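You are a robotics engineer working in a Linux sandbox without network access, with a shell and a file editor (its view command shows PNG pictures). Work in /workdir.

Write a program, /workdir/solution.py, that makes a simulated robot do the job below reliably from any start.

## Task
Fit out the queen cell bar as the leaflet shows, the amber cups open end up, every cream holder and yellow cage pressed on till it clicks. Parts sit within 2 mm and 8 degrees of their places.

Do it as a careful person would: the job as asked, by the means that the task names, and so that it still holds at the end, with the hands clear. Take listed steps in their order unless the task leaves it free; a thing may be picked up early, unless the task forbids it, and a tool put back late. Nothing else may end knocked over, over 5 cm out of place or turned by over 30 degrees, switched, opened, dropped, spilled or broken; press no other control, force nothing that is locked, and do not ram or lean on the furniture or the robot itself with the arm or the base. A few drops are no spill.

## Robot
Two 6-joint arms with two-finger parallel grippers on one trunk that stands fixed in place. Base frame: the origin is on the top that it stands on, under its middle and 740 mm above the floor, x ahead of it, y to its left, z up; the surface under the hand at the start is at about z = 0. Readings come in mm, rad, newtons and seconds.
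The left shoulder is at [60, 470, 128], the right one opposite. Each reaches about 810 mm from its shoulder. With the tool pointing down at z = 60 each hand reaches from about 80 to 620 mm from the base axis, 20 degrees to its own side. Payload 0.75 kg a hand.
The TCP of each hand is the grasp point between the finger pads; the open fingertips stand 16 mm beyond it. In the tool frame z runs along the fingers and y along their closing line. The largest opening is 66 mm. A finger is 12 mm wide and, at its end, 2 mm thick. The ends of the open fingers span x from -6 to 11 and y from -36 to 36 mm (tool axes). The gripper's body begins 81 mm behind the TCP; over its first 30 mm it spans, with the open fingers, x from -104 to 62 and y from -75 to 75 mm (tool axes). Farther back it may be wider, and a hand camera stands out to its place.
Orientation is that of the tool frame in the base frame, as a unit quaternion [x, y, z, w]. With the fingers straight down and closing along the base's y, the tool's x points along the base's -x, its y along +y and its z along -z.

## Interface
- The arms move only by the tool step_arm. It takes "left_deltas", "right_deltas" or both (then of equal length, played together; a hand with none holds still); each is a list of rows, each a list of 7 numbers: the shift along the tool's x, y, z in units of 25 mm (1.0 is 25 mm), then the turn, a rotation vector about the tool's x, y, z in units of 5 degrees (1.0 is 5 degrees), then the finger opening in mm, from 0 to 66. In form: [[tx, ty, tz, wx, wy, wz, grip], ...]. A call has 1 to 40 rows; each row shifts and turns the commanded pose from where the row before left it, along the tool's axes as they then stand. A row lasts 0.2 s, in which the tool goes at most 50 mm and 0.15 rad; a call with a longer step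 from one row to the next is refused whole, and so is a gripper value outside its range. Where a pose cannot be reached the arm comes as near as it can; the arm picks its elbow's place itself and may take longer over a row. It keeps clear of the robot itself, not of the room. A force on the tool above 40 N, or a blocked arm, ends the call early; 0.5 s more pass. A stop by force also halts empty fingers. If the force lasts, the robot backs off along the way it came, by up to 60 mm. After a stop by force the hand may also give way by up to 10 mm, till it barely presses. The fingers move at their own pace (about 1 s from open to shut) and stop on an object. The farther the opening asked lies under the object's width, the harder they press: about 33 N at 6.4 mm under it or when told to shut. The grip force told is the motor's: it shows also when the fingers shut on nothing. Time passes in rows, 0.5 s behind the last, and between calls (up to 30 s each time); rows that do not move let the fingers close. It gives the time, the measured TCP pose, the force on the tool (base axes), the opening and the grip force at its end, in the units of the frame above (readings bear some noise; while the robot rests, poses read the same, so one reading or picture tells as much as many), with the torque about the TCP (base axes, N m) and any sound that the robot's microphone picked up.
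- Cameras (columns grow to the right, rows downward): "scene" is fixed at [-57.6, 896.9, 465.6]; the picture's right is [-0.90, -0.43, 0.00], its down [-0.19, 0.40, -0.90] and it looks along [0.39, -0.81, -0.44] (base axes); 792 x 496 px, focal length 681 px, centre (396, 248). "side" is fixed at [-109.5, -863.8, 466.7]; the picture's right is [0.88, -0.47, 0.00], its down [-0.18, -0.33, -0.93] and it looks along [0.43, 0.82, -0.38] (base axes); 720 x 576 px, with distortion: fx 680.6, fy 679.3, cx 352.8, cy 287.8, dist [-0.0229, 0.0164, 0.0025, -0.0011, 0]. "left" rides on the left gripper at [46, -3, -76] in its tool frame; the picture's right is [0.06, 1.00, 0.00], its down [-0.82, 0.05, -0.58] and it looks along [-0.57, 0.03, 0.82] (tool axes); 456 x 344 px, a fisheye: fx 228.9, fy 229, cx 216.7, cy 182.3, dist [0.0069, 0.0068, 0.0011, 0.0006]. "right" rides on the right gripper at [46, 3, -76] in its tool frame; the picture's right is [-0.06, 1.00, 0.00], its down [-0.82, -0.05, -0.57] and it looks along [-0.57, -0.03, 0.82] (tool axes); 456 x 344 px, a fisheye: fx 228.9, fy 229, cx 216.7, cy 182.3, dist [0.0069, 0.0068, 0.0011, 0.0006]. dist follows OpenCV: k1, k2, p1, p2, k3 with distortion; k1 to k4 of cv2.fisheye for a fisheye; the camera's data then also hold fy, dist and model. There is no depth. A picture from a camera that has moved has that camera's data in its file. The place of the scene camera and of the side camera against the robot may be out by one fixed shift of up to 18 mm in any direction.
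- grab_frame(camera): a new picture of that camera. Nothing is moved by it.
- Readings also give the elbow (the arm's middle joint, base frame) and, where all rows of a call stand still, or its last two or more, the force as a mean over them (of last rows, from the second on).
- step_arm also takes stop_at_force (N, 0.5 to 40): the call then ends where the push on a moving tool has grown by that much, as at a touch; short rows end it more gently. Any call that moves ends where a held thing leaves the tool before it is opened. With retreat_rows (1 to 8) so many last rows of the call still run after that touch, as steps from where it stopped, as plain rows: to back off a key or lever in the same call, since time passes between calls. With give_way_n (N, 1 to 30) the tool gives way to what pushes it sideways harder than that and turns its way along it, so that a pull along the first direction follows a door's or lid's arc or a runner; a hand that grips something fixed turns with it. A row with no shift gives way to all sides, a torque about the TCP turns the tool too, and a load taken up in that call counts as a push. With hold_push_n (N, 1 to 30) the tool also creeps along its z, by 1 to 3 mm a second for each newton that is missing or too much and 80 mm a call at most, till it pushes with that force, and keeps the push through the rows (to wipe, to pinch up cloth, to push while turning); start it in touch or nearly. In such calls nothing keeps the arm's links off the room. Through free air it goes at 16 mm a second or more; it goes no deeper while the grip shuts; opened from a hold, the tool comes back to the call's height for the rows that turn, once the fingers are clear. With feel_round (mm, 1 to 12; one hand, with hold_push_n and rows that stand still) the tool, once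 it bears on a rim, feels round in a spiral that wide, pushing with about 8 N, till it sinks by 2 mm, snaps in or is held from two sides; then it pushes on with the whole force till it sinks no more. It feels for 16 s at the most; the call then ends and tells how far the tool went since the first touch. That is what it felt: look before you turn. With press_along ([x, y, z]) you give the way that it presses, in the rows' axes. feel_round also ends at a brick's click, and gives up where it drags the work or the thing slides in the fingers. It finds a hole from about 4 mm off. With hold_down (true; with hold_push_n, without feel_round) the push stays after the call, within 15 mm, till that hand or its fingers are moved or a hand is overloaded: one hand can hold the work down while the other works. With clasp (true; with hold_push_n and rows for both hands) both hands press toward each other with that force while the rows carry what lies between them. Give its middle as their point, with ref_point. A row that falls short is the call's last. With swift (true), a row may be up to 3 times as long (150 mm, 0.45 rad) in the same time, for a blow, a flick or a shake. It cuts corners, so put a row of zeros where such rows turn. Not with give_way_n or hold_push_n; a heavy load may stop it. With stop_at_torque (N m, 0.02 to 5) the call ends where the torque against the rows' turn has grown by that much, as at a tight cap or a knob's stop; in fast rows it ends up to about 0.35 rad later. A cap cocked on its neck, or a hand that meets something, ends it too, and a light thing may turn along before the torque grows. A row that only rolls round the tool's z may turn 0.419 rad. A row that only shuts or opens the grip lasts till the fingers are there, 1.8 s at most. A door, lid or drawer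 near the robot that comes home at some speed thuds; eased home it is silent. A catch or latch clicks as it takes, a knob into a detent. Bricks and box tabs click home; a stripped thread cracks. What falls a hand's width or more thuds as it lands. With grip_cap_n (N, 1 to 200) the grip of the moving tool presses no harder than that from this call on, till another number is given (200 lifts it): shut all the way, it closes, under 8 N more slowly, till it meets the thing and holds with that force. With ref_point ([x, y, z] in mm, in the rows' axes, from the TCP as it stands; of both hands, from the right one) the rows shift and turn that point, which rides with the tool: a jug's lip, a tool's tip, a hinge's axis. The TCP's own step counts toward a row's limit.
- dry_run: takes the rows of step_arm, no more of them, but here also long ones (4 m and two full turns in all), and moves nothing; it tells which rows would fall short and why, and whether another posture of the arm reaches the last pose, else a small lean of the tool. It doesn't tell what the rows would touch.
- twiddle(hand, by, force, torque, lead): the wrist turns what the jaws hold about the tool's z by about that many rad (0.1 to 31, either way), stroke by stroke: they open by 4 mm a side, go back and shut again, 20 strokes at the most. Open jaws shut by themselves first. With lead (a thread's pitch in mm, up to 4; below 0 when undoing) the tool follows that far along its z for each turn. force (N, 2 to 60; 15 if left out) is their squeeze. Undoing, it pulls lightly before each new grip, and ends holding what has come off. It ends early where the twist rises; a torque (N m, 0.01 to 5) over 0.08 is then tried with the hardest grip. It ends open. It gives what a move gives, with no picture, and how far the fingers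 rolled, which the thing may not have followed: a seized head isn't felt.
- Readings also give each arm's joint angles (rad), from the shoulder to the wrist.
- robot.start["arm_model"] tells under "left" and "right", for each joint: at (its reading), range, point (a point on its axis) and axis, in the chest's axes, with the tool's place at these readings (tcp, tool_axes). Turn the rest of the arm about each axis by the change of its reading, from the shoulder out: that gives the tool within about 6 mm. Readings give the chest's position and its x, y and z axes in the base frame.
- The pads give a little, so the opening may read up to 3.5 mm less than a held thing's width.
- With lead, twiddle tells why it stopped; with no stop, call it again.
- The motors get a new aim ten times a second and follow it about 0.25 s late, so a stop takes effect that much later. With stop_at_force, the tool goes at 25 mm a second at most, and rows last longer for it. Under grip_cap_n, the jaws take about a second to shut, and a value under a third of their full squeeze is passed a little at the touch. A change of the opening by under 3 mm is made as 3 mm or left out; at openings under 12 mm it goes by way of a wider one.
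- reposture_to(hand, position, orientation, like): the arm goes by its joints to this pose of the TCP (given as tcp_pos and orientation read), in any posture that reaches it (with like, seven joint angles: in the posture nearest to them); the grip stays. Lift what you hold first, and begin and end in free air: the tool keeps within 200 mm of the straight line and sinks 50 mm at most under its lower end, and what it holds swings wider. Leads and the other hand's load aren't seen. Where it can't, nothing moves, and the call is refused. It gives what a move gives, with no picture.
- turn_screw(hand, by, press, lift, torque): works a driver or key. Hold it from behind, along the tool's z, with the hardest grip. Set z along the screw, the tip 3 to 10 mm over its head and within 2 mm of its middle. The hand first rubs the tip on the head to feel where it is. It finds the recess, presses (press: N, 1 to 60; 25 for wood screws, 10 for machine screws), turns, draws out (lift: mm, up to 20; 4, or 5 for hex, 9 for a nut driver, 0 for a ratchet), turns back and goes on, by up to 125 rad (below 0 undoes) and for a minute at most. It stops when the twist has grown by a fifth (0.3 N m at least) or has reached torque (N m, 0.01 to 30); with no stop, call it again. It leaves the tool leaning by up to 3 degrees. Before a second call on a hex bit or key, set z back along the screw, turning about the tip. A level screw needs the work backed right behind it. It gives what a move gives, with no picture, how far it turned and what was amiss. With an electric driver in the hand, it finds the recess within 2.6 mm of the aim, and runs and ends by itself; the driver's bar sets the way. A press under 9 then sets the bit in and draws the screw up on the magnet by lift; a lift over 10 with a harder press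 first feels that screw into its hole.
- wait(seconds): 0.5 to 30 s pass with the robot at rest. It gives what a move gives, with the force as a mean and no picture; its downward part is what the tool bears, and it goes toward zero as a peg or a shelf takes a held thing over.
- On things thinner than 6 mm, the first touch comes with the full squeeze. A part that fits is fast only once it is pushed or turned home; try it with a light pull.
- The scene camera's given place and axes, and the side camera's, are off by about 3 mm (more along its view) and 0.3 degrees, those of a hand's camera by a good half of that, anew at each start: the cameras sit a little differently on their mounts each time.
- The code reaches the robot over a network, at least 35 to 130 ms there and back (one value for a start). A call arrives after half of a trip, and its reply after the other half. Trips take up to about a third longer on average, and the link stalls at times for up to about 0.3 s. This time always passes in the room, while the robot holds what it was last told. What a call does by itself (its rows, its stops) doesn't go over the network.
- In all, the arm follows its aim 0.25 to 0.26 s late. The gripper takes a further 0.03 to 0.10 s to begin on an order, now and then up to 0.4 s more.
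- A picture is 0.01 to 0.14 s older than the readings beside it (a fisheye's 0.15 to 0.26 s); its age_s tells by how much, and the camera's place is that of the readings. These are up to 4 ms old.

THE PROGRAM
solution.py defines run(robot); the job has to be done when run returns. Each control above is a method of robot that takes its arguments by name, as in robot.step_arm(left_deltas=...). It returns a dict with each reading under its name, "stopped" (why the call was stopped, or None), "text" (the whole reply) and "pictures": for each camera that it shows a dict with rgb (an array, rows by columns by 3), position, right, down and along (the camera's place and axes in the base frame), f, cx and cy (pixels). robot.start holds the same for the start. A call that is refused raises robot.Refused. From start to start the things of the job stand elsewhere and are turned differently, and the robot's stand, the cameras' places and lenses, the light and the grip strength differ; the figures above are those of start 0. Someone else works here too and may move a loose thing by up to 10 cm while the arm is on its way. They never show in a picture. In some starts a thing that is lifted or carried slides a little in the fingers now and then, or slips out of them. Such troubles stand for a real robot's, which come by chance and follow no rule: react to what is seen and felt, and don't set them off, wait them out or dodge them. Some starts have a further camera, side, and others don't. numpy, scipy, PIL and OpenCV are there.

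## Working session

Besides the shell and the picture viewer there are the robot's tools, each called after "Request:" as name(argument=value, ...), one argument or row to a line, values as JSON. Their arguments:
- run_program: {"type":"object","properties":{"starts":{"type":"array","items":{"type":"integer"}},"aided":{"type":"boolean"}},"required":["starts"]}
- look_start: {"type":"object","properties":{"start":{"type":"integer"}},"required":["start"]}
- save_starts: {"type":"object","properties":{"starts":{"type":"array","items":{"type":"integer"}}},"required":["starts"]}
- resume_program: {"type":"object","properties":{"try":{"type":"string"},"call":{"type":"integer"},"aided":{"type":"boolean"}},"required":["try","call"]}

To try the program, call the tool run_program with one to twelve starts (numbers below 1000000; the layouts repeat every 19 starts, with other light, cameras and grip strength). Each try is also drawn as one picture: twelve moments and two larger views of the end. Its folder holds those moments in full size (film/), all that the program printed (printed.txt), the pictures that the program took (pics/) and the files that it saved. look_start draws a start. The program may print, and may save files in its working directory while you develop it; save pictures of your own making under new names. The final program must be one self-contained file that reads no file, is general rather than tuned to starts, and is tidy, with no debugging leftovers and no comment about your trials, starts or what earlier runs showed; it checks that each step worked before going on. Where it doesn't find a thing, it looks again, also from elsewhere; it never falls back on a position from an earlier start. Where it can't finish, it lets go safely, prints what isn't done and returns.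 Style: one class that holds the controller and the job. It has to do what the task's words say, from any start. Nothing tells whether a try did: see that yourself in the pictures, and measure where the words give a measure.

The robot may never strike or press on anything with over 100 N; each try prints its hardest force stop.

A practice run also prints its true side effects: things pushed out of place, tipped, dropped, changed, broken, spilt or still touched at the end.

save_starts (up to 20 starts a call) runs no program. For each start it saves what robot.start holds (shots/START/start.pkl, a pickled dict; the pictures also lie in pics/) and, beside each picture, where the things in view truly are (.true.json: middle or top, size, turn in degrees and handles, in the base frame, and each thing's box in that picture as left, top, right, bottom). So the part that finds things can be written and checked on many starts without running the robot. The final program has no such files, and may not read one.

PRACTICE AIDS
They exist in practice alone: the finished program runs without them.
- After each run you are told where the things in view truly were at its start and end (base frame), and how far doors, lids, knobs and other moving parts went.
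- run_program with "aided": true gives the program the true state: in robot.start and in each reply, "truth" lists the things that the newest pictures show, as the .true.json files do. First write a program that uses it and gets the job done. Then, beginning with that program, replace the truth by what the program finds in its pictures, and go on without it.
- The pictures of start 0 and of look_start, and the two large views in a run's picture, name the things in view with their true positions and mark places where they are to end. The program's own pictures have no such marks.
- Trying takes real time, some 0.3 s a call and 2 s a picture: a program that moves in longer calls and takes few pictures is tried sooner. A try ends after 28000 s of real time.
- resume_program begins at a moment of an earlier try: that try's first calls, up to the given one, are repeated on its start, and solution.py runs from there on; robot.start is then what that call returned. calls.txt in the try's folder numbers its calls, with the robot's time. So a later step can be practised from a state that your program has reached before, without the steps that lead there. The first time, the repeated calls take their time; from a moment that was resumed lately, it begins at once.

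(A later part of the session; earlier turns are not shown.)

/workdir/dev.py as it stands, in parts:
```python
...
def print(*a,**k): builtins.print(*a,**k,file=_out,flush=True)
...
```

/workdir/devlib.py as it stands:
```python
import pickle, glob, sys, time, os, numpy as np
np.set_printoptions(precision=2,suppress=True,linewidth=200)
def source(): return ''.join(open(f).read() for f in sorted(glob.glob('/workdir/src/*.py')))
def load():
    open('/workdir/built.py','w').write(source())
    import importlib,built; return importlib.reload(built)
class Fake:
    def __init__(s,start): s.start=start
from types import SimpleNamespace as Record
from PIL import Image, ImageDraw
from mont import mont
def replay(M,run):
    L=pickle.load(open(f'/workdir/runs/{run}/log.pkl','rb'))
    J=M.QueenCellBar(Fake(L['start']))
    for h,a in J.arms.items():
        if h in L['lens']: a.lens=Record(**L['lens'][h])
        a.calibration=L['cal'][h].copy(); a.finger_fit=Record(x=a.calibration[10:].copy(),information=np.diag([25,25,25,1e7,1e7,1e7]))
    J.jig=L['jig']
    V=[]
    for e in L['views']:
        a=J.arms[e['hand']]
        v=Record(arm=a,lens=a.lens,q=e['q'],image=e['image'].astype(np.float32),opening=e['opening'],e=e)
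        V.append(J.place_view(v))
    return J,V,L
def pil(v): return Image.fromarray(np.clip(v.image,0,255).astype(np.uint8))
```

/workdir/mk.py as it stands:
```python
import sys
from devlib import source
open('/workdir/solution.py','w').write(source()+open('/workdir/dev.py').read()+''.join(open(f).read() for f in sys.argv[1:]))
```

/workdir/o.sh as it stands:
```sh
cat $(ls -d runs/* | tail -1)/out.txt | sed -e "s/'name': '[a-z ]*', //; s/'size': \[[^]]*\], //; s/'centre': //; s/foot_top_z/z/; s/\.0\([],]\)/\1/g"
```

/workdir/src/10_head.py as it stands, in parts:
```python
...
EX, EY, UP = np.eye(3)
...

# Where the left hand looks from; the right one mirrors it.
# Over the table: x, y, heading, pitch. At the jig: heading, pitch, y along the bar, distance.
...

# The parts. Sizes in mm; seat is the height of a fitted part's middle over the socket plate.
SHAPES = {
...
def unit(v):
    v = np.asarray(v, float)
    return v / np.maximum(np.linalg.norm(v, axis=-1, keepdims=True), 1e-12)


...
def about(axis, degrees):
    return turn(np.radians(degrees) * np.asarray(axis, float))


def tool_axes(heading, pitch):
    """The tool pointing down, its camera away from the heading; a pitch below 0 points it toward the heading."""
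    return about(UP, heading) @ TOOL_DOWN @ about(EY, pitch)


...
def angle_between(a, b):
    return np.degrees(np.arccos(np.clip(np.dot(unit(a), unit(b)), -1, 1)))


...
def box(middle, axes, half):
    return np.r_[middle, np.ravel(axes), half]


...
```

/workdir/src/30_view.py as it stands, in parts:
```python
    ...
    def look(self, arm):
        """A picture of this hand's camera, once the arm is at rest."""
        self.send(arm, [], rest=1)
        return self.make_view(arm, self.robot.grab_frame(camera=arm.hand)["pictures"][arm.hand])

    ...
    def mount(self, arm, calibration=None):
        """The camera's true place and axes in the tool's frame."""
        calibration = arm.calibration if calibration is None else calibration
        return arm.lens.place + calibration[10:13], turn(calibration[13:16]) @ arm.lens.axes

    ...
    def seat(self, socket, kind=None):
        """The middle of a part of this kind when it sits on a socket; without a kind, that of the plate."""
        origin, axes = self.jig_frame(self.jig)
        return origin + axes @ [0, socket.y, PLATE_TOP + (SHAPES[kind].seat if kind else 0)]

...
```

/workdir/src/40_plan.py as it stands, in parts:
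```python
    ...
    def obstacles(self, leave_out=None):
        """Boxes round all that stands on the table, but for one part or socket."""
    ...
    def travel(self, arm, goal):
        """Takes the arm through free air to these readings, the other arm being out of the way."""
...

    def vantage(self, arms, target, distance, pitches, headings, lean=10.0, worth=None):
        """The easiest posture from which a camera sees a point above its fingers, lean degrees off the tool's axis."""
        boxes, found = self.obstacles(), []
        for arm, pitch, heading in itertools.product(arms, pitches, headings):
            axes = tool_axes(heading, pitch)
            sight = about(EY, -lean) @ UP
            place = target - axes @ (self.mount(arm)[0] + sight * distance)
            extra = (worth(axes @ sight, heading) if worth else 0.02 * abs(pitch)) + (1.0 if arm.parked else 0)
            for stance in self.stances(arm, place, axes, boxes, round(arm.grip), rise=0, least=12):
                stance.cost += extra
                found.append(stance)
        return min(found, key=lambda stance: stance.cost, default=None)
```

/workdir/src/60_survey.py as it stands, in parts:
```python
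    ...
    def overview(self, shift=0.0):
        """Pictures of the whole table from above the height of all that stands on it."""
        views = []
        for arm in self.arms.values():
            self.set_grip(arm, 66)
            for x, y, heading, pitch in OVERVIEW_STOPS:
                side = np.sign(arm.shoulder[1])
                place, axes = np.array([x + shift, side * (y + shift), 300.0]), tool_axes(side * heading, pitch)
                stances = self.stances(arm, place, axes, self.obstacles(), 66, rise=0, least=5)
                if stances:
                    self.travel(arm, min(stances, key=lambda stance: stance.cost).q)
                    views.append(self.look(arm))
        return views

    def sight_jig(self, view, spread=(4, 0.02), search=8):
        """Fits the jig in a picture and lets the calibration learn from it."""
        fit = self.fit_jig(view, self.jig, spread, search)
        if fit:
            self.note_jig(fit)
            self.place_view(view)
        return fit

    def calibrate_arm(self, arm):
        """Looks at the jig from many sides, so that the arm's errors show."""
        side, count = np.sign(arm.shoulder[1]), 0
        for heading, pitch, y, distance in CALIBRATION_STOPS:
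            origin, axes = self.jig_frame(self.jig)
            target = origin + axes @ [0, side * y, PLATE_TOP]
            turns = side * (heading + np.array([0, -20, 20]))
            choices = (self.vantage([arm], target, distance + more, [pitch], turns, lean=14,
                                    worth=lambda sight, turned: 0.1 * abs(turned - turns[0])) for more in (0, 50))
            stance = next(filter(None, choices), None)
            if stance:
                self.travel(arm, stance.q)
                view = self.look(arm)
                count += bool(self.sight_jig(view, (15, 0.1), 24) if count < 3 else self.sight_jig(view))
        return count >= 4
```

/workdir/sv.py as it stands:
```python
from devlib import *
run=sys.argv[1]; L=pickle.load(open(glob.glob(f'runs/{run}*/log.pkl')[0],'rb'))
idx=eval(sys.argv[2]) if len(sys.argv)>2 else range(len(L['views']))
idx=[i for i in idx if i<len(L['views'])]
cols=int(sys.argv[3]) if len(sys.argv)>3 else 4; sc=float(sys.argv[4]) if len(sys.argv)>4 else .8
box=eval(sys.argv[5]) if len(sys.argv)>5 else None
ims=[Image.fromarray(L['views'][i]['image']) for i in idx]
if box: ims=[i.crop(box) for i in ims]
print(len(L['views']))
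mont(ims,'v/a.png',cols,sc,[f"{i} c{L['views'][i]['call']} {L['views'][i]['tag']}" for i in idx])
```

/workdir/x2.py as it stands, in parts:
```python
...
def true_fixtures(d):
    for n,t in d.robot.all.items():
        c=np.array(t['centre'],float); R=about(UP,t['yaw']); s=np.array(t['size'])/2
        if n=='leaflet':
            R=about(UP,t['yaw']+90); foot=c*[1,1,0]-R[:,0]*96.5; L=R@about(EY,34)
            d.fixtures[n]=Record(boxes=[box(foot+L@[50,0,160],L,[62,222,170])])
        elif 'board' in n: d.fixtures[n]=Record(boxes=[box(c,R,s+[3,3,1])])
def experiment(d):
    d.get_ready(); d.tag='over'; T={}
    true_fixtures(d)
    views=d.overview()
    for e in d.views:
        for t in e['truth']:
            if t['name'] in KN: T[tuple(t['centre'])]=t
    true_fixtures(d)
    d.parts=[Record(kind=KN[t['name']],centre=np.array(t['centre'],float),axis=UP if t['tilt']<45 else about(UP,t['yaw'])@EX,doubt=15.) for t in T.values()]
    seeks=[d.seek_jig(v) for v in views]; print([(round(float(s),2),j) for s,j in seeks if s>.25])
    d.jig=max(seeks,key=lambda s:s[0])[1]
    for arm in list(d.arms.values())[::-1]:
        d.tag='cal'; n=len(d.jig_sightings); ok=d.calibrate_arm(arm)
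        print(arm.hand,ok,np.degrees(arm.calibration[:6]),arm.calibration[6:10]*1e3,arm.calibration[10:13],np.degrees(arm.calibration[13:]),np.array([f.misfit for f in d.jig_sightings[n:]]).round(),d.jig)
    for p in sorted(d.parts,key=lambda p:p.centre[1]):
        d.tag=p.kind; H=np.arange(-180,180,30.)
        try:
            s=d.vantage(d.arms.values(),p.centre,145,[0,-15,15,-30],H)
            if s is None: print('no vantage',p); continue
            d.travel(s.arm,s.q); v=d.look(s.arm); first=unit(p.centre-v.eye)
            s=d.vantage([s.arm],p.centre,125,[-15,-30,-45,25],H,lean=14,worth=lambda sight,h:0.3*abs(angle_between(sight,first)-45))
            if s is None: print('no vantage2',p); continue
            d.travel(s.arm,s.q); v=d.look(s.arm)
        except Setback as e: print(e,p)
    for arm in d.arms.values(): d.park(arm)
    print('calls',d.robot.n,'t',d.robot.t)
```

Request:
run_program(
  starts=[2],
  aided=true,
)

```text
start 2: the program ran to its end; ended at 265 s after 140 calls; force stops 0; side effects: none; picture: runs/019_start2/film.png
truly, at the start (base frame, mm): amber cell cup middle [243.0, 248.0, 12.0], turned -147.0 degrees; amber cell cup middle [220.0, 175.0, 12.0], turned -90.0 degrees; amber cell cup middle [220.0, 125.0, 12.0], turned -90.0 degrees; amber cell cup middle [344.0, -74.0, 7.0], turned -117.0 degrees; cream cup holder middle [115.0, 237.0, 8.0], turned 7.0 degrees; yellow roller cage middle [316.0, -432.0, 12.0], turned 61.0 degrees; cream cup holder middle [280.0, 175.0, 13.0], turned -90.0 degrees; yellow roller cage middle [289.0, -378.0, 12.0], turned -34.0 degrees; cream cup holder middle [265.0, 99.0, 13.0], turned -80.0 degrees; yellow roller cage middle [302.0, -262.0, 12.0], turned 103.0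 degrees; cream cup holder middle [324.0, -26.0, 8.0], turned -86.0 degrees; yellow roller cage middle [299.0, -600.0, 12.0], turned 117.0 degrees; leaflet middle [482.0, -38.0, 133.0], turned -86.0 degrees; green parts board middle [250.0, 150.0, 3.0], turned -90.0 degrees; peg board middle [195.0, -442.0, 11.0], turned -78.0 degrees
truly, at the end (base frame, mm): amber cell cup middle [243.0, 248.0, 12.0], turned -147.0 degrees; amber cell cup middle [220.0, 175.0, 12.0], turned -90.0 degrees; amber cell cup middle [220.0, 125.0, 12.0], turned -90.0 degrees; amber cell cup middle [344.0, -74.0, 7.0], turned -117.0 degrees; cream cup holder middle [115.0, 237.0, 8.0], turned 7.0 degrees; yellow roller cage middle [316.0, -432.0, 12.0], turned 61.0 degrees; cream cup holder middle [280.0, 175.0, 13.0], turned -90.0 degrees; yellow roller cage middle [289.0, -378.0, 12.0], turned -34.0 degrees; cream cup holder middle [265.0, 99.0, 13.0], turned -80.0 degrees; yellow roller cage middle [302.0, -262.0, 12.0], turned 103.0 degrees; cream cup holder middle [324.0, -26.0, 8.0], turned -86.0 degrees; yellow roller cage middle [299.0, -600.0, 12.0], turned 117.0 degrees; peg board middle [195.0, -442.0, 11.0], turned -78.0 degrees; green parts board middle [250.0, 150.0, 3.0], turned -90.0 degrees
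```

```bash
cd /workdir; sh o.sh; python3 sv.py 019 'range(2,14)' 4 0.8
```

```text
[(0.3, array([206.  , 558.  ,  -1.54])), (0.43, array([ 209., -120.,    0.])), (0.56, array([ 170.  , -162.  ,    0.07]))]
right True [-0.   -0.09 -0.67 -4.43 -2.12  4.21] [-0.25 -0.63  0.29 -1.13] [-2.88 -0.73 -0.83] [ 0.19 -0.27  0.03] [ 1.  1. 23. 24.  3.  5.  3.  2.  9.] [ 217.67 -157.4    -0.02]
left False [-0.18 -0.06 -0.42 -0.21 -1.79 -1.94] [-0.01 -0.09  0.   -0.01] [-0.17 -0.27  0.14] [ 0.02 -0.01 -0.04] [0.] [ 209.98 -153.57    0.  ]
no vantage2 namespace(kind='cage', centre=array([ 302., -262.,   12.]), axis=array([-0.22,  0.97,  0.  ]), doubt=15.0)
no vantage2 namespace(kind='cup', centre=array([344., -74.,   7.]), axis=array([0., 0., 1.]), doubt=15.0)
no vantage2 namespace(kind='holder', centre=array([324., -26.,   8.]), axis=array([0., 0., 1.]), doubt=15.0)
no vantage2 namespace(kind='holder', centre=array([265.,  99.,  13.]), axis=array([0., 0., 1.]), doubt=15.0)
no vantage2 namespace(kind='cup', centre=array([220., 125.,  12.]), axis=array([0., 0., 1.]), doubt=15.0)
no vantage2 namespace(kind='cup', centre=array([220., 175.,  12.]), axis=array([0., 0., 1.]), doubt=15.0)
no vantage2 namespace(kind='holder', centre=array([280., 175.,  13.]), axis=array([0., 0., 1.]), doubt=15.0)
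no vantage2 namespace(kind='holder', centre=array([115., 237.,   8.]), axis=array([0., 0., 1.]), doubt=15.0)
no vantage2 namespace(kind='cup', centre=array([243., 248.,  12.]), axis=array([0., 0., 1.]), doubt=15.0)
calls 140 t 265.2
42
```

View /workdir/v/a.png

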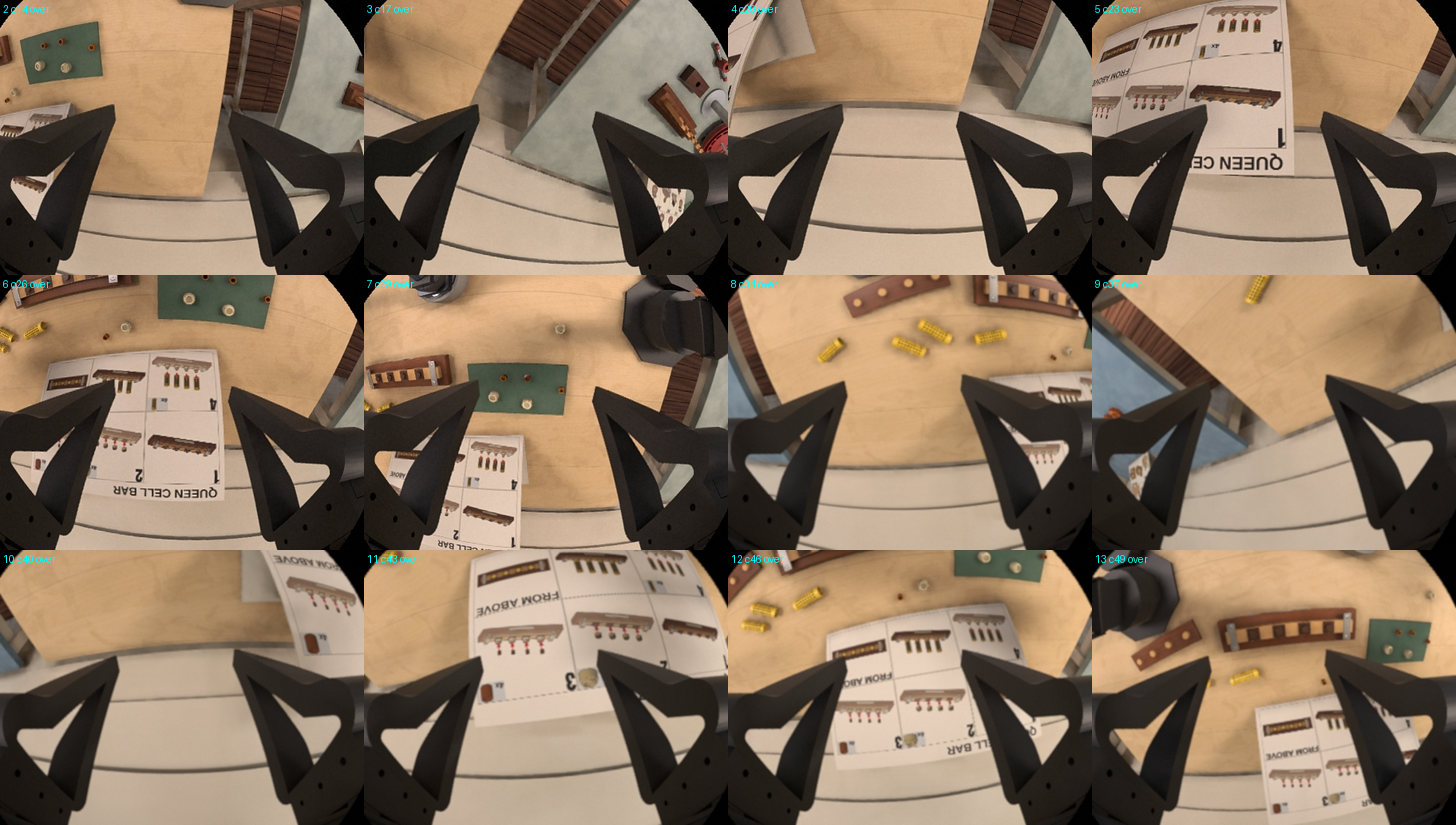

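```bash
cd /workdir && python3 sv.py 019 'range(14,30)' 4 0.7
```

```text
42
```

View /workdir/v/a.png

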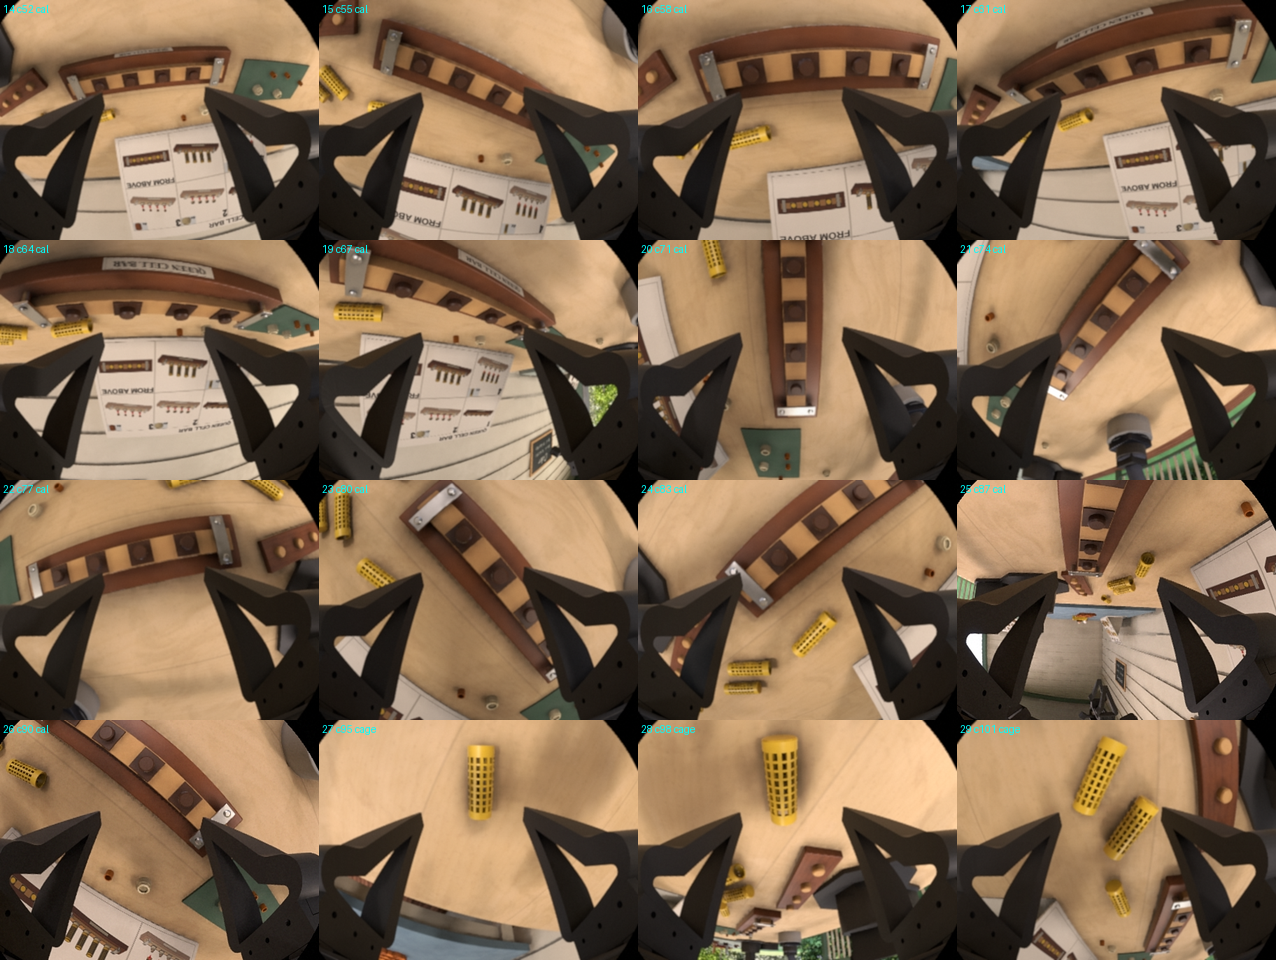

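```bash
cd /workdir && python3 - <<'E'
import re
h=open('src/10_head.py').read()
i=h.index('# Where the left hand looks from'); j=h.index('# The parts.')
h=h[:i]+'''# Where the left hand looks over the table from (x, y, pitch); the right one mirrors it.
OVERVIEW_STOPS = ((260, 420, 5), (380, 450, -8), (380, 200, -8), (270, 120, 5), (150, 210, 3))
HEADINGS = np.arange(-180.0, 180.0, 20.0)

'''+h[j:]
open('src/10_head.py','w').write(h)
p=open('src/40_plan.py').read()
i=p.index('    def vantage(')
p=p[:i]+'''    def vantages(self, arms, target, distances, pitches, lean=12.0):
        """Postures from which a camera sees a point above its fingers, lean degrees off the tool's axis."""
        boxes, found = self.obstacles(), []
        sight = about(EY, -lean) @ UP
        for arm, distance, pitch, heading in itertools.product(arms, distances, pitches, HEADINGS):
            axes = tool_axes(heading, pitch)
            place = target - axes @ (self.mount(arm)[0] + sight * distance)
            for stance in self.stances(arm, place, axes, boxes, round(arm.grip), rise=0, least=12):
                stance.sight, stance.distance, stance.pitch = axes @ sight, distance, pitch
                found.append(stance)
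        return found
'''
p=p.replace("distances, pitches, lean","ranges, pitches, lean").replace("product(arms, distances,","product(arms, ranges,")
open('src/40_plan.py','w').write(p)
s=open('src/60_survey.py').read()
s=s.replace('''            for x, y, heading, pitch in OVERVIEW_STOPS:
                side = np.sign(arm.shoulder[1])
                place, axes = np.array([x + shift, side * (y + shift), 300.0]), tool_axes(side * heading, pitch)
                stances = self.stances(arm, place, axes, self.obstacles(), 66, rise=0, least=5)
''','''            for x, y, pitch in OVERVIEW_STOPS:
                place = np.array([x + shift, np.sign(arm.shoulder[1]) * (y + shift), 300.0])
                stances = self.stances(arm, place, tool_axes(0, pitch), self.obstacles(), 66, rise=0, least=5)
''')
i=s.index('    def calibrate_arm')
s=s[:i]+'''    def calibrate_arm(self, arm):
        """Looks at the jig from postures as unlike as may be, so that the arm's errors show."""
        seen = []
        for attempt in range(16):
            if attempt in (0, 3):
                stances = [stance for socket in self.sockets[::3] for stance in
                           self.vantages([arm], self.seat(socket), (160, 220, 300) if attempt else (230, 320), (-45, -25, 0, 25))]
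            if len(seen) == 11 or not stances:
                break
            novelty = [min([np.linalg.norm((stance.q - q) * [2, 2, 2, 1, 1.5, 0.6]) for q in seen] + [0.8 if attempt < 3 else 2])
                       - 0.2 * stance.cost - stance.distance / 200 for stance in stances]
            stance = stances.pop(int(np.argmax(novelty)))
            self.travel(arm, stance.q)
            view = self.look(arm)
            if self.sight_jig(view, (15, 0.1), 26) if len(seen) < 3 else self.sight_jig(view):
                seen.append(view.q)
        return len(seen) >= 4
'''
open('src/60_survey.py','w').write(s)
x=open('x2.py').read()
i=x.index("            s=d.vantage(d.arms"); j=x.index("        except Setback")
x=x[:i]+'''            S=d.vantages(d.arms.values(),p.centre,[150,175],[0,-20,15])
            if not S: print('no vantage',p); continue
            s=min(S,key=lambda s:s.cost+.02*abs(s.pitch)+.05*s.distance+s.arm.parked)
            d.travel(s.arm,s.q); v=d.look(s.arm); first=unit(p.centre-v.eye)
            S=d.vantages([s.arm],p.centre,[145,170],[-15,-30,-45,25])
            if not S: print('no vantage2',p); continue
            s=min(S,key=lambda s:s.cost+.05*s.distance+0.3*abs(angle_between(s.sight,first)-42))
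            d.travel(s.arm,s.q); v=d.look(s.arm)
'''+x[j:]
x=x.replace("doubt=15.","doubt=6.")
x=x.replace("d.fixtures[n]=Record(boxes=[box(foot+L@[50,0,160],L,[62,222,170])])","d.fixtures[n]=Record(boxes=[box(foot+L@[50,0,160],L,[62,222,170]),box([c[0]+220,0,0],np.eye(3),[100,1000,1000])])")
open('x2.py','w').write(x)
E
python3 mk.py x2.py
```

```text
(no output)
```

Request:
run_program(
  starts=[2,3],
  aided=true,
)

```text
start 2: the program ran to its end; ended at 509 s after 208 calls; force stops 0; side effects: none; picture: runs/020_start2/film.png
truly, at the start (base frame, mm): amber cell cup middle [243.0, 248.0, 12.0], turned -147.0 degrees; amber cell cup middle [220.0, 175.0, 12.0], turned -90.0 degrees; amber cell cup middle [220.0, 125.0, 12.0], turned -90.0 degrees; amber cell cup middle [344.0, -74.0, 7.0], turned -117.0 degrees; cream cup holder middle [115.0, 237.0, 8.0], turned 7.0 degrees; yellow roller cage middle [316.0, -432.0, 12.0], turned 61.0 degrees; cream cup holder middle [280.0, 175.0, 13.0], turned -90.0 degrees; yellow roller cage middle [289.0, -378.0, 12.0], turned -34.0 degrees; cream cup holder middle [265.0, 99.0, 13.0], turned -80.0 degrees; yellow roller cage middle [302.0, -262.0, 12.0], turned 103.0 degrees; cream cup holder middle [324.0, -26.0, 8.0], turned -86.0 degrees; yellow roller cage middle [299.0, -600.0, 12.0], turned 117.0 degrees; leaflet middle [482.0, -38.0, 133.0], turned -86.0 degrees; green parts board middle [250.0, 150.0, 3.0], turned -90.0 degrees; peg board middle [195.0, -442.0, 11.0], turned -78.0 degrees
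truly, at the end (base frame, mm): amber cell cup middle [243.0, 248.0, 12.0], turned -147.0 degrees; amber cell cup middle [220.0, 175.0, 12.0], turned -90.0 degrees; amber cell cup middle [220.0, 125.0, 12.0], turned -90.0 degrees; amber cell cup middle [344.0, -74.0, 7.0], turned -117.0 degrees; cream cup holder middle [115.0, 237.0, 8.0], turned 7.0 degrees; yellow roller cage middle [316.0, -432.0, 12.0], turned 61.0 degrees; cream cup holder middle [280.0, 175.0, 13.0], turned -90.0 degrees; yellow roller cage middle [289.0, -378.0, 12.0], turned -34.0 degrees; cream cup holder middle [265.0, 99.0, 13.0], turned -80.0 degrees; yellow roller cage middle [302.0, -262.0, 12.0], turned 103.0 degrees; cream cup holder middle [324.0, -26.0, 8.0], turned -86.0 degrees; yellow roller cage middle [299.0, -600.0, 12.0], turned 117.0 degrees; peg board middle [195.0, -442.0, 11.0], turned -78.0 degrees; green parts board middle [250.0, 150.0, 3.0], turned -90.0 degrees

start 3: the program ran to its end; ended at 483 s after 195 calls; force stops 0; side effects: none; picture: runs/020_start3/film.png
truly, at the start (base frame, mm): amber cell cup middle [224.0, 326.0, 7.0], turned -167.0 degrees; amber cell cup middle [315.0, 224.0, 12.0], turned -91.0 degrees; amber cell cup middle [314.0, 174.0, 12.0], turned -91.0 degrees; amber cell cup middle [324.0, 72.0, 6.0], turned 4.0 degrees; cream cup holder middle [311.0, 315.0, 11.0], turned -113.0 degrees; yellow roller cage middle [358.0, -349.0, 12.0], turned -112.0 degrees; cream cup holder middle [375.0, 222.0, 13.0], turned -91.0 degrees; yellow roller cage middle [275.0, -518.0, 12.0], turned 56.0 degrees; cream cup holder middle [359.0, 169.0, 13.0], turned -138.0 degrees; yellow roller cage middle [176.0, -352.0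, 12.0], turned 7.0 degrees; cream cup holder middle [53.0, 80.0, 8.0], turned 55.0 degrees; yellow roller cage middle [186.0, -224.0, 12.0], turned 10.0 degrees; green parts board middle [345.0, 198.0, 3.0], turned -91.0 degrees; leaflet middle [549.0, 48.0, 133.0], turned -83.0 degrees; peg board middle [308.0, -362.0, 11.0], turned -86.0 degrees
truly, at the end (base frame, mm): amber cell cup middle [224.0, 326.0, 7.0], turned -167.0 degrees; amber cell cup middle [315.0, 224.0, 12.0], turned -91.0 degrees; amber cell cup middle [302.0, 114.0, 12.0], turned -92.0 degrees; amber cell cup middle [324.0, 72.0, 6.0], turned 4.0 degrees; cream cup holder middle [311.0, 315.0, 11.0], turned -113.0 degrees; yellow roller cage middle [358.0, -349.0, 12.0], turned -112.0 degrees; cream cup holder middle [375.0, 222.0, 13.0], turned -91.0 degrees; yellow roller cage middle [275.0, -518.0, 12.0], turned 56.0 degrees; cream cup holder middle [359.0, 169.0, 13.0], turned -138.0 degrees; yellow roller cage middle [176.0, -352.0, 12.0], turned 7.0 degrees; cream cup holder middle [53.0, 80.0, 8.0], turned 55.0 degrees; yellow roller cage middle [186.0, -224.0, 12.0], turned 10.0 degrees; peg board middle [308.0, -362.0, 11.0], turned -86.0 degrees; green parts board middle [345.0, 198.0, 3.0], turned -91.0 degrees
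```

```bash
cd /workdir; cat runs/020*/out.txt
```

```text
[(0.3, array([194.  , 558.  ,  -1.54])), (0.44, array([ 209., -120.,    0.])), (0.27, array([ 161.  , -126.  ,    0.07])), (0.56, array([ 170.  , -165.  ,    0.07]))]
right True [-0.    0.32 -0.89 -4.2  -1.91  4.18] [-0.73 -1.59  2.19  0.45] [-2.92 -0.91 -1.14] [ 0.08 -0.2  -0.  ] [ 2.  6.  9.  5.  8.  4. 17.  5. 13. 15.  5.] [ 217.   -156.24   -0.02]
left True [-0.47  0.36 -0.42  0.46 -1.88 -2.12] [-0.45 -1.11 -2.24 -0.75] [-0.12 -0.18 -0.45] [-0.08  0.08  0.06] [7. 2. 7. 6. 6. 7. 8. 8. 4. 5. 3.] [ 208.79 -150.99    0.  ]
calls 208 t 508.8
[(0.47, array([224.  , -30.  ,   0.07])), (0.56, array([188.  , -42.  ,   0.07]))]
right True [-0.    0.25 -0.42  0.1   1.    3.36] [-0.63 -0.92 -1.09 -4.06] [ 0.18 -1.77 -1.16] [-0.22  0.19 -0.01] [ 2.  7.  7.  3.  2.  5.  8.  5.  3. 24. 10.] [196.5  -49.52   0.  ]
left True [-0.39 -0.13 -0.13  1.63 -0.57 -4.83] [-0.32 -0.37 -0.41 -1.89] [-0.77 -1.21  0.67] [-0.28  0.13  0.05] [ 8. 13.  8. 14.  4.  7.  8.  3.  6.  9.  6.] [198.68 -50.59  -0.  ]
calls 195 t 483.2
```

Request:
run_program(
  starts=[1,5,8,9,10,14,16],
  aided=true,
)

```text
start 1: the program ran to its end; ended at 471 s after 196 calls; force stops 0; side effects: none; picture: runs/021_start1/film.png
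truly, at the start (base frame, mm): amber cell cup middle [279.0, 399.0, 12.0], turned -100.0 degrees; amber cell cup middle [558.0, 266.0, 7.0], turned -80.0 degrees; amber cell cup middle [262.0, 300.0, 12.0], turned -100.0 degrees; amber cell cup middle [447.0, 248.0, 7.0], turned 115.0 degrees; cream cup holder middle [322.0, 407.0, 13.0], turned 140.0 degrees; yellow roller cage middle [465.0, -151.0, 12.0], turned -60.0 degrees; cream cup holder middle [408.0, 444.0, 8.0], turned 156.0 degrees; yellow roller cage middle [424.0, -214.0, 12.0], turned 166.0 degrees; cream cup holder middle [321.0, 290.0, 13.0], turned -100.0 degrees; yellow roller cage middle [200.0, -342.0, 12.0], turned 32.0 degrees; cream cup holder middle [376.0, -55.0, 8.0], turned -54.0 degrees; yellow roller cage middle [260.0, -412.0, 11.0], turned -67.0 degrees; green parts board middle [296.0, 320.0, 3.0], turned -100.0 degrees; peg board middle [277.0, -272.0, 11.0], turned -87.0 degrees
truly, at the end (base frame, mm): amber cell cup middle [279.0, 399.0, 12.0], turned -100.0 degrees; amber cell cup middle [558.0, 266.0, 7.0], turned -80.0 degrees; amber cell cup middle [262.0, 300.0, 12.0], turned -100.0 degrees; amber cell cup middle [447.0, 248.0, 7.0], turned 115.0 degrees; cream cup holder middle [322.0, 407.0, 13.0], turned 140.0 degrees; yellow roller cage middle [465.0, -151.0, 12.0], turned -60.0 degrees; cream cup holder middle [408.0, 444.0, 8.0], turned 156.0 degrees; yellow roller cage middle [424.0, -214.0, 12.0], turned 166.0 degrees; cream cup holder middle [321.0, 290.0, 13.0], turned -100.0 degrees; yellow roller cage middle [200.0, -342.0, 12.0], turned 32.0 degrees; cream cup holder middle [376.0, -55.0, 8.0], turned -54.0 degrees; yellow roller cage middle [241.0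, -469.0, 12.0], turned -146.0 degrees; green parts board middle [296.0, 320.0, 3.0], turned -100.0 degrees; peg board middle [277.0, -272.0, 11.0], turned -87.0 degrees

start 5: the program ran to its end; ended at 288 s after 113 calls; force stops 0; side effects: none; picture: runs/021_start5/film.png
truly, at the start (base frame, mm): amber cell cup middle [313.0, 287.0, 12.0], turned -93.0 degrees; amber cell cup middle [310.0, 238.0, 12.0], turned -93.0 degrees; amber cell cup middle [307.0, 188.0, 12.0], turned -93.0 degrees; amber cell cup middle [331.0, 94.0, 8.0], turned 81.0 degrees; cream cup holder middle [97.0, 209.0, 8.0], turned 116.0 degrees; yellow roller cage middle [388.0, -223.0, 12.0], turned 85.0 degrees; cream cup holder middle [205.0, 140.0, 8.0], turned 48.0 degrees; yellow roller cage middle [338.0, -109.0, 12.0], turned 109.0 degrees; cream cup holder middle [367.0, 184.0, 13.0], turned -93.0 degrees; yellow roller cage middle [374.0, -536.0, 12.0], turned -87.0 degrees; cream cup holder middle [366.0, -26.0, 8.0], turned 83.0 degrees; yellow roller cage middle [375.0, -317.0, 12.0], turned 108.0 degrees; green parts board middle [339.0, 211.0, 3.0], turned -93.0 degrees; leaflet middle [559.0, -32.0, 133.0], turned -99.0 degrees; peg board middle [310.0, -400.0, 11.0], turned -90.0 degrees
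truly, at the end (base frame, mm): amber cell cup middle [313.0, 287.0, 12.0], turned -93.0 degrees; amber cell cup middle [310.0, 238.0, 12.0], turned -93.0 degrees; amber cell cup middle [307.0, 188.0, 12.0], turned -93.0 degrees; amber cell cup middle [331.0, 94.0, 8.0], turned 81.0 degrees; cream cup holder middle [97.0, 209.0, 8.0], turned 116.0 degrees; yellow roller cage middle [388.0, -223.0, 12.0], turned 85.0 degrees; cream cup holder middle [205.0, 140.0, 8.0], turned 48.0 degrees; yellow roller cage middle [338.0, -109.0, 12.0], turned 109.0 degrees; cream cup holder middle [367.0, 184.0, 13.0], turned -93.0 degrees; yellow roller cage middle [374.0, -536.0, 12.0], turned -87.0 degrees; cream cup holder middle [366.0, -26.0, 8.0], turned 83.0 degrees; yellow roller cage middle [375.0, -317.0, 12.0], turned 108.0 degrees; green parts board middle [339.0, 211.0, 3.0], turned -93.0 degrees; peg board middle [310.0, -400.0, 11.0], turned -90.0 degrees; leaflet middle [559.0, -32.0, 133.0], turned -99.0 degrees

start 8: the program ran to its end; ended at 494 s after 203 calls; force stops 0; side effects: none; picture: runs/021_start8/film.png
truly, at the start (base frame, mm): amber cell cup middle [261.0, 212.0, 7.0], turned 169.0 degrees; amber cell cup middle [341.0, 105.0, 12.0], turned -92.0 degrees; amber cell cup middle [339.0, 55.0, 12.0], turned -92.0 degrees; amber cell cup middle [337.0, 5.0, 12.0], turned -92.0 degrees; cream cup holder middle [460.0, 238.0, 8.0], turned -27.0 degrees; yellow roller cage middle [207.0, -334.0, 12.0], turned 122.0 degrees; cream cup holder middle [401.0, 103.0, 13.0], turned -92.0 degrees; yellow roller cage middle [338.0, -405.0, 18.0], turned -15.0 degrees; cream cup holder middle [220.0, 174.0, 8.0], turned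 -60.0 degrees; yellow roller cage middle [358.0, -173.0, 12.0], turned -99.0 degrees; cream cup holder middle [353.0, -120.0, 8.0], turned 175.0 degrees; yellow roller cage middle [387.0, -580.0, 12.0], turned 89.0 degrees; green parts board middle [370.0, 79.0, 3.0], turned -92.0 degrees; leaflet middle [588.0, -22.0, 133.0], turned -79.0 degrees; peg board middle [314.0, -504.0, 11.0], turned -73.0 degrees
truly, at the end (base frame, mm): amber cell cup middle [261.0, 212.0, 7.0], turned 169.0 degrees; amber cell cup middle [341.0, 105.0, 12.0], turned -92.0 degrees; amber cell cup middle [339.0, 55.0, 12.0], turned -92.0 degrees; amber cell cup middle [337.0, 5.0, 12.0], turned -92.0 degrees; cream cup holder middle [460.0, 238.0, 8.0], turned -27.0 degrees; yellow roller cage middle [139.0, -281.0, 12.0], turned 35.0 degrees; cream cup holder middle [401.0, 103.0, 13.0], turned -92.0 degrees; yellow roller cage middle [338.0, -405.0, 18.0], turned -15.0 degrees; cream cup holder middle [220.0, 174.0, 8.0], turned -60.0 degrees; yellow roller cage middle [358.0, -173.0, 12.0], turned -99.0 degrees; cream cup holder middle [353.0, -120.0, 8.0], turned 175.0 degrees; yellow roller cage middle [387.0, -580.0, 12.0], turned 89.0 degrees; peg board middle [314.0, -504.0, 11.0], turned -73.0 degrees

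start 9: the program ran to its end; ended at 78 s after 44 calls; force stops 0; side effects: none; picture: runs/021_start9/film.png
truly, at the start (base frame, mm): amber cell cup middle [184.0, 322.0, 12.0], turned 28.0 degrees; amber cell cup middle [170.0, 275.0, 12.0], turned -90.0 degrees; amber cell cup middle [170.0, 225.0, 12.0], turned -90.0 degrees; amber cell cup middle [122.0, 195.0, 6.0], turned 91.0 degrees; cream cup holder middle [312.0, 380.0, 8.0], turned 160.0 degrees; yellow roller cage middle [255.0, -93.0, 12.0], turned 30.0 degrees; cream cup holder middle [204.0, 265.0, 13.0], turned 3.0 degrees; yellow roller cage middle [322.0, -503.0, 12.0], turned 102.0 degrees; cream cup holder middle [312.0, 218.0, 8.0], turned -58.0 degrees; yellow roller cage middle [221.0, -351.0, 12.0], turned 155.0 degrees; cream cup holder middle [223.0, 80.0, 8.0], turned 49.0 degrees; yellow roller cage middle [246.0, -296.0, 12.0], turned -133.0 degrees; leaflet middle [488.0, 38.0, 133.0], turned -97.0 degrees; green parts board middle [200.0, 250.0, 3.0], turned -90.0 degrees; peg board middle [314.0, -323.0, 11.0], turned -87.0 degrees
truly, at the end (base frame, mm): amber cell cup middle [184.0, 322.0, 12.0], turned 28.0 degrees; amber cell cup middle [170.0, 275.0, 12.0], turned -90.0 degrees; amber cell cup middle [170.0, 225.0, 12.0], turned -90.0 degrees; amber cell cup middle [122.0, 195.0, 6.0], turned 91.0 degrees; cream cup holder middle [312.0, 380.0, 8.0], turned 160.0 degrees; yellow roller cage middle [255.0, -93.0, 12.0], turned 30.0 degrees; cream cup holder middle [204.0, 265.0, 13.0], turned 3.0 degrees; yellow roller cage middle [322.0, -503.0, 12.0], turned 102.0 degrees; cream cup holder middle [312.0, 218.0, 8.0], turned -58.0 degrees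; yellow roller cage middle [221.0, -351.0, 12.0], turned 155.0 degrees; cream cup holder middle [223.0, 80.0, 8.0], turned 49.0 degrees; yellow roller cage middle [246.0, -296.0, 12.0], turned -133.0 degrees; green parts board middle [200.0, 250.0, 3.0], turned -90.0 degrees; leaflet middle [488.0, 38.0, 133.0], turned -97.0 degrees; peg board middle [314.0, -323.0, 11.0], turned -87.0 degrees

start 10: the program ran to its end; ended at 137 s after 65 calls; force stops 0; side effects: none; picture: runs/021_start10/film.png
truly, at the start (base frame, mm): amber cell cup middle [269.0, 405.0, 12.0], turned -83.0 degrees; amber cell cup middle [275.0, 355.0, 12.0], turned -83.0 degrees; amber cell cup middle [281.0, 305.0, 12.0], turned -83.0 degrees; amber cell cup middle [287.0, 256.0, 12.0], turned -83.0 degrees; cream cup holder middle [241.0, 439.0, 11.0], turned -165.0 degrees; yellow roller cage middle [167.0, -158.0, 12.0], turned 163.0 degrees; cream cup holder middle [153.0, 284.0, 8.0], turned 114.0 degrees; yellow roller cage middle [353.0, -334.0, 12.0], turned 161.0 degrees; cream cup holder middle [341.0, 312.0, 13.0], turned -83.0 degrees; yellow roller cage middle [319.0, -420.0, 12.0], turned 55.0 degrees; cream cup holder middle [59.0, 83.0, 8.0], turned -132.0 degrees; yellow roller cage middle [323.0, -239.0, 12.0], turned 116.0 degrees; leaflet middle [539.0, 64.0, 133.0], turned -77.0 degrees; green parts board middle [308.0, 334.0, 3.0], turned -83.0 degrees; peg board middle [244.0, -314.0, 11.0], turned -89.0 degrees
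truly, at the end (base frame, mm): amber cell cup middle [269.0, 405.0, 12.0], turned -83.0 degrees; amber cell cup middle [275.0, 355.0, 12.0], turned -83.0 degrees; amber cell cup middle [281.0, 305.0, 12.0], turned -83.0 degrees; amber cell cup middle [287.0, 256.0, 12.0], turned -83.0 degrees; cream cup holder middle [241.0, 439.0, 11.0], turned -165.0 degrees; yellow roller cage middle [167.0, -158.0, 12.0], turned 163.0 degrees; cream cup holder middle [153.0, 284.0, 8.0], turned 114.0 degrees; yellow roller cage middle [353.0, -334.0, 12.0], turned 161.0 degrees; cream cup holder middle [341.0, 312.0, 13.0], turned -83.0 degrees; yellow roller cage middle [319.0, -420.0, 12.0], turned 55.0 degrees; cream cup holder middle [59.0, 83.0, 8.0], turned -132.0 degrees; yellow roller cage middle [323.0, -239.0, 12.0], turned 116.0 degrees; green parts board middle [308.0, 334.0, 3.0], turned -83.0 degrees; peg board middle [244.0, -314.0, 11.0], turned -89.0 degrees; leaflet middle [539.0, 64.0, 133.0], turned -77.0 degrees

start 14: the program ran to its end; ended at 528 s after 211 calls; force stops 0; side effects: none; picture: runs/021_start14/film.png
truly, at the start (base frame, mm): amber cell cup middle [265.0, 242.0, 12.0], turned 12.0 degrees; amber cell cup middle [299.0, 198.0, 12.0], turned -179.0 degrees; amber cell cup middle [271.0, 121.0, 12.0], turned -89.0 degrees; amber cell cup middle [168.0, -15.0, 7.0], turned -26.0 degrees; cream cup holder middle [199.0, 157.0, 8.0], turned 12.0 degrees; yellow roller cage middle [222.0, -542.0, 18.0], turned 139.0 degrees; cream cup holder middle [456.0, 128.0, 8.0], turned -172.0 degrees; yellow roller cage middle [235.0, -456.0, 18.0], turned -145.0 degrees; cream cup holder middle [331.0, 122.0, 13.0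], turned -89.0 degrees; yellow roller cage middle [189.0, -373.0, 12.0], turned -97.0 degrees; cream cup holder middle [329.0, -1.0, 8.0], turned -149.0 degrees; yellow roller cage middle [400.0, -446.0, 12.0], turned -17.0 degrees; green parts board middle [301.0, 147.0, 3.0], turned -89.0 degrees; leaflet middle [548.0, -203.0, 133.0], turned -106.0 degrees
truly, at the end (base frame, mm): amber cell cup middle [265.0, 242.0, 12.0], turned 12.0 degrees; amber cell cup middle [299.0, 198.0, 12.0], turned -179.0 degrees; amber cell cup middle [271.0, 121.0, 12.0], turned -89.0 degrees; amber cell cup middle [168.0, -15.0, 7.0], turned -26.0 degrees; cream cup holder middle [199.0, 157.0, 8.0], turned 12.0 degrees; yellow roller cage middle [222.0, -542.0, 18.0], turned 139.0 degrees; cream cup holder middle [456.0, 128.0, 8.0], turned -172.0 degrees; yellow roller cage middle [209.0, -468.0, 12.0], turned -59.0 degrees; cream cup holder middle [331.0, 122.0, 13.0], turned -89.0 degrees; yellow roller cage middle [189.0, -373.0, 12.0], turned -97.0 degrees; cream cup holder middle [329.0, -1.0, 8.0], turned -149.0 degrees; yellow roller cage middle [400.0, -446.0, 12.0], turned -17.0 degrees; peg board middle [282.0, -490.0, 11.0], turned -102.0 degrees; green parts board middle [301.0, 147.0, 3.0], turned -89.0 degrees; leaflet middle [548.0, -203.0, 133.0], turned -106.0 degrees

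start 16: the program ran to its end; ended at 517 s after 199 calls; force stops 0; side effects: none; picture: runs/021_start16/film.png
truly, at the start (base frame, mm): amber cell cup middle [266.0, 296.0, 6.0], turned -99.0 degrees; amber cell cup middle [308.0, 261.0, 12.0], turned -96.0 degrees; amber cell cup middle [304.0, 198.0, 12.0], turned 31.0 degrees; amber cell cup middle [303.0, 127.0, 12.0], turned 0.0 degrees; cream cup holder middle [141.0, 227.0, 8.0], turned 38.0 degrees; yellow roller cage middle [300.0, -243.0, 11.0], turned -11.0 degrees; cream cup holder middle [351.0, 251.0, 13.0], turned 48.0 degrees; yellow roller cage middle [290.0, -605.0, 12.0], turned 82.0 degrees; cream cup holder middle [362.0, 205.0, 13.0], turned -96.0 degrees; yellow roller cage middle [388.0, -246.0, 12.0], turned -44.0 degrees; cream cup holder middle [329.0, 26.0, 8.0], turned 120.0 degrees; yellow roller cage middle [357.0, -178.0, 12.0], turned -76.0 degrees; green parts board middle [335.0, 233.0, 3.0], turned -96.0 degrees; leaflet middle [574.0, -104.0, 133.0], turned -94.0 degrees
truly, at the end (base frame, mm): amber cell cup middle [266.0, 296.0, 6.0], turned -99.0 degrees; amber cell cup middle [308.0, 261.0, 12.0], turned -96.0 degrees; amber cell cup middle [304.0, 198.0, 12.0], turned 31.0 degrees; amber cell cup middle [303.0, 127.0, 12.0], turned 0.0 degrees; cream cup holder middle [141.0, 227.0, 8.0], turned 38.0 degrees; yellow roller cage middle [300.0, -243.0, 11.0], turned -11.0 degrees; cream cup holder middle [351.0, 251.0, 13.0], turned 48.0 degrees; yellow roller cage middle [290.0, -605.0, 12.0], turned 82.0 degrees; cream cup holder middle [362.0, 205.0, 13.0], turned -96.0 degrees; yellow roller cage middle [388.0, -246.0, 12.0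], turned -44.0 degrees; cream cup holder middle [329.0, 26.0, 8.0], turned 120.0 degrees; yellow roller cage middle [357.0, -178.0, 12.0], turned -76.0 degrees; peg board middle [225.0, -435.0, 11.0], turned -57.0 degrees; green parts board middle [335.0, 233.0, 3.0], turned -96.0 degrees
```

```bash
cd /workdir; cat runs/021*/out.txt | cut -c1-230 | grep -v '^\[('
```

```text
right True [-0.   -0.06 -0.39 -0.61  1.29  2.35] [-0.68 -1.31 -0.7  -2.28] [-1.61 -0.32  0.79] [-0.08  0.01 -0.02] [ 3.  8.  3. 11.  6. 18. 11. 12.  1.  7. 21.] [297.79  -0.93  -0.01]
left True [ 0.11  0.14 -0.26 -0.16  1.04  0.94] [-0.68 -1.11 -4.37 -2.22] [ 0.06 -1.17  0.48] [-0.17 -0.27  0.01] [4. 3. 3. 5. 3. 4. 1. 2. 6. 6. 2.] [296.29  -0.58  -0.  ]
calls 196 t 470.7
Traceback (most recent call last):
  File "solution.py", line 837, in run
    try: experiment(d)
         ~~~~~~~~~~^^^
  File "solution.py", line 860, in experiment
    d.tag='cal'; n=len(d.jig_sightings); ok=d.calibrate_arm(arm)
                                            ~~~~~~~~~~~~~~~^^^^^
  File "solution.py", line 791, in calibrate_arm
    self.travel(arm, stance.q)
    ~~~~~~~~~~~^^^^^^^^^^^^^^^
  File "solution.py", line 728, in travel
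    raise Setback("the arm fell short of its goal")
<run_path>.Setback: the arm fell short of its goal

right True [-0.    0.12  0.02 -4.85 -0.86 -3.55] [-0.24 -1.26 -0.11 -2.81] [-0.51  0.09 -2.76] [ 0.05  0.09 -0.01] [12.  7. 12.  2.  9. 12. 15.  6.  3.  4. 13.] [ 259.22 -159.03   -0.02]
left True [ 0.6   0.64 -0.99 -1.9   0.59 -0.3 ] [-0.53 -1.43 -5.55 -2.24] [0.06 0.12 1.97] [-0.14 -0.16 -0.21] [19.  6.  3. 25.  4.  2. 13.  5.  5.  4.  5.] [ 251.11 -152.23    0.  ]
calls 211 t 527.6
right True [-0.    0.42 -0.48 -2.59 -0.12  0.97] [-0.28 -0.92 -1.04 -1.68] [ 0.56  0.69 -2.76] [ 0.09 -0.11 -0.06] [ 2. 11.  5.  4.  9.  6.  2.  9.  3. 24.  9.] [ 256.03 -105.02   -0.01]
left True [-0.82  0.3  -0.77  2.24 -0.39 -3.62] [-0.76 -0.71 -3.05 -0.12] [-0.56 -1.07  0.72] [-0.1   0.15  0.05] [72. 11.  3.  4. 20.  7.  6.  9. 12.  4.  7.] [ 252.69 -102.54   -0.  ]
calls 199 t 516.8
right True [-0.   -0.09 -0.33  2.71  0.64 -0.9 ] [-0.68 -1.   -0.65 -2.58] [-1.12 -2.36 -2.1 ] [-0.11 -0.    0.2 ] [ 4.  4. 12.  3.  9.  8. 12. 13.  4.  7. 13.] [242.64 -94.65   0.02]
Traceback (most recent call last):
  File "solution.py", line 837, in run
    try: experiment(d)
         ~~~~~~~~~~^^^
  File "solution.py", line 860, in experiment
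    d.tag='cal'; n=len(d.jig_sightings); ok=d.calibrate_arm(arm)
                                            ~~~~~~~~~~~~~~~^^^^^
  File "solution.py", line 791, in calibrate_arm
    self.travel(arm, stance.q)
    ~~~~~~~~~~~^^^^^^^^^^^^^^^
  File "solution.py", line 724, in travel
    corners = self.route(arm, goal)
  File "solution.py", line 716, in route
    raise Setback("no clear way was found")
<run_path>.Setback: no clear way was found

right True [-0.    0.55 -0.72 -1.98  3.43 -1.3 ] [-0.77 -1.27  3.88 -2.08] [-0.29  0.35 -1.6 ] [-0.19  0.04  0.  ] [18.  5. 11. 11.  6.  6.  4. 13.  8. 19.  8.] [ 244.53 -152.62   -0.01]
left True [ 0.13  0.11 -0.35  0.67  0.4  -0.11] [-0.37 -0.01 -2.41 -0.56] [ 2.88 -1.14 -1.4 ] [ 0.02 -0.03 -0.06] [ 4.  2.  5. 19.  5.  5.  1. 18.  6.  6.  4.] [ 244.06 -152.61   -0.01]
calls 203 t 494.0
Traceback (most recent call last):
  File "solution.py", line 837, in run
    try: experiment(d)
         ~~~~~~~~~~^^^
  File "solution.py", line 860, in experiment
    d.tag='cal'; n=len(d.jig_sightings); ok=d.calibrate_arm(arm)
                                            ~~~~~~~~~~~~~~~^^^^^
  File "solution.py", line 791, in calibrate_arm
    self.travel(arm, stance.q)
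    ~~~~~~~~~~~^^^^^^^^^^^^^^^
  File "solution.py", line 724, in travel
    corners = self.route(arm, goal)
  File "solution.py", line 716, in route
    raise Setback("no clear way was found")
<run_path>.Setback: no clear way was found
```

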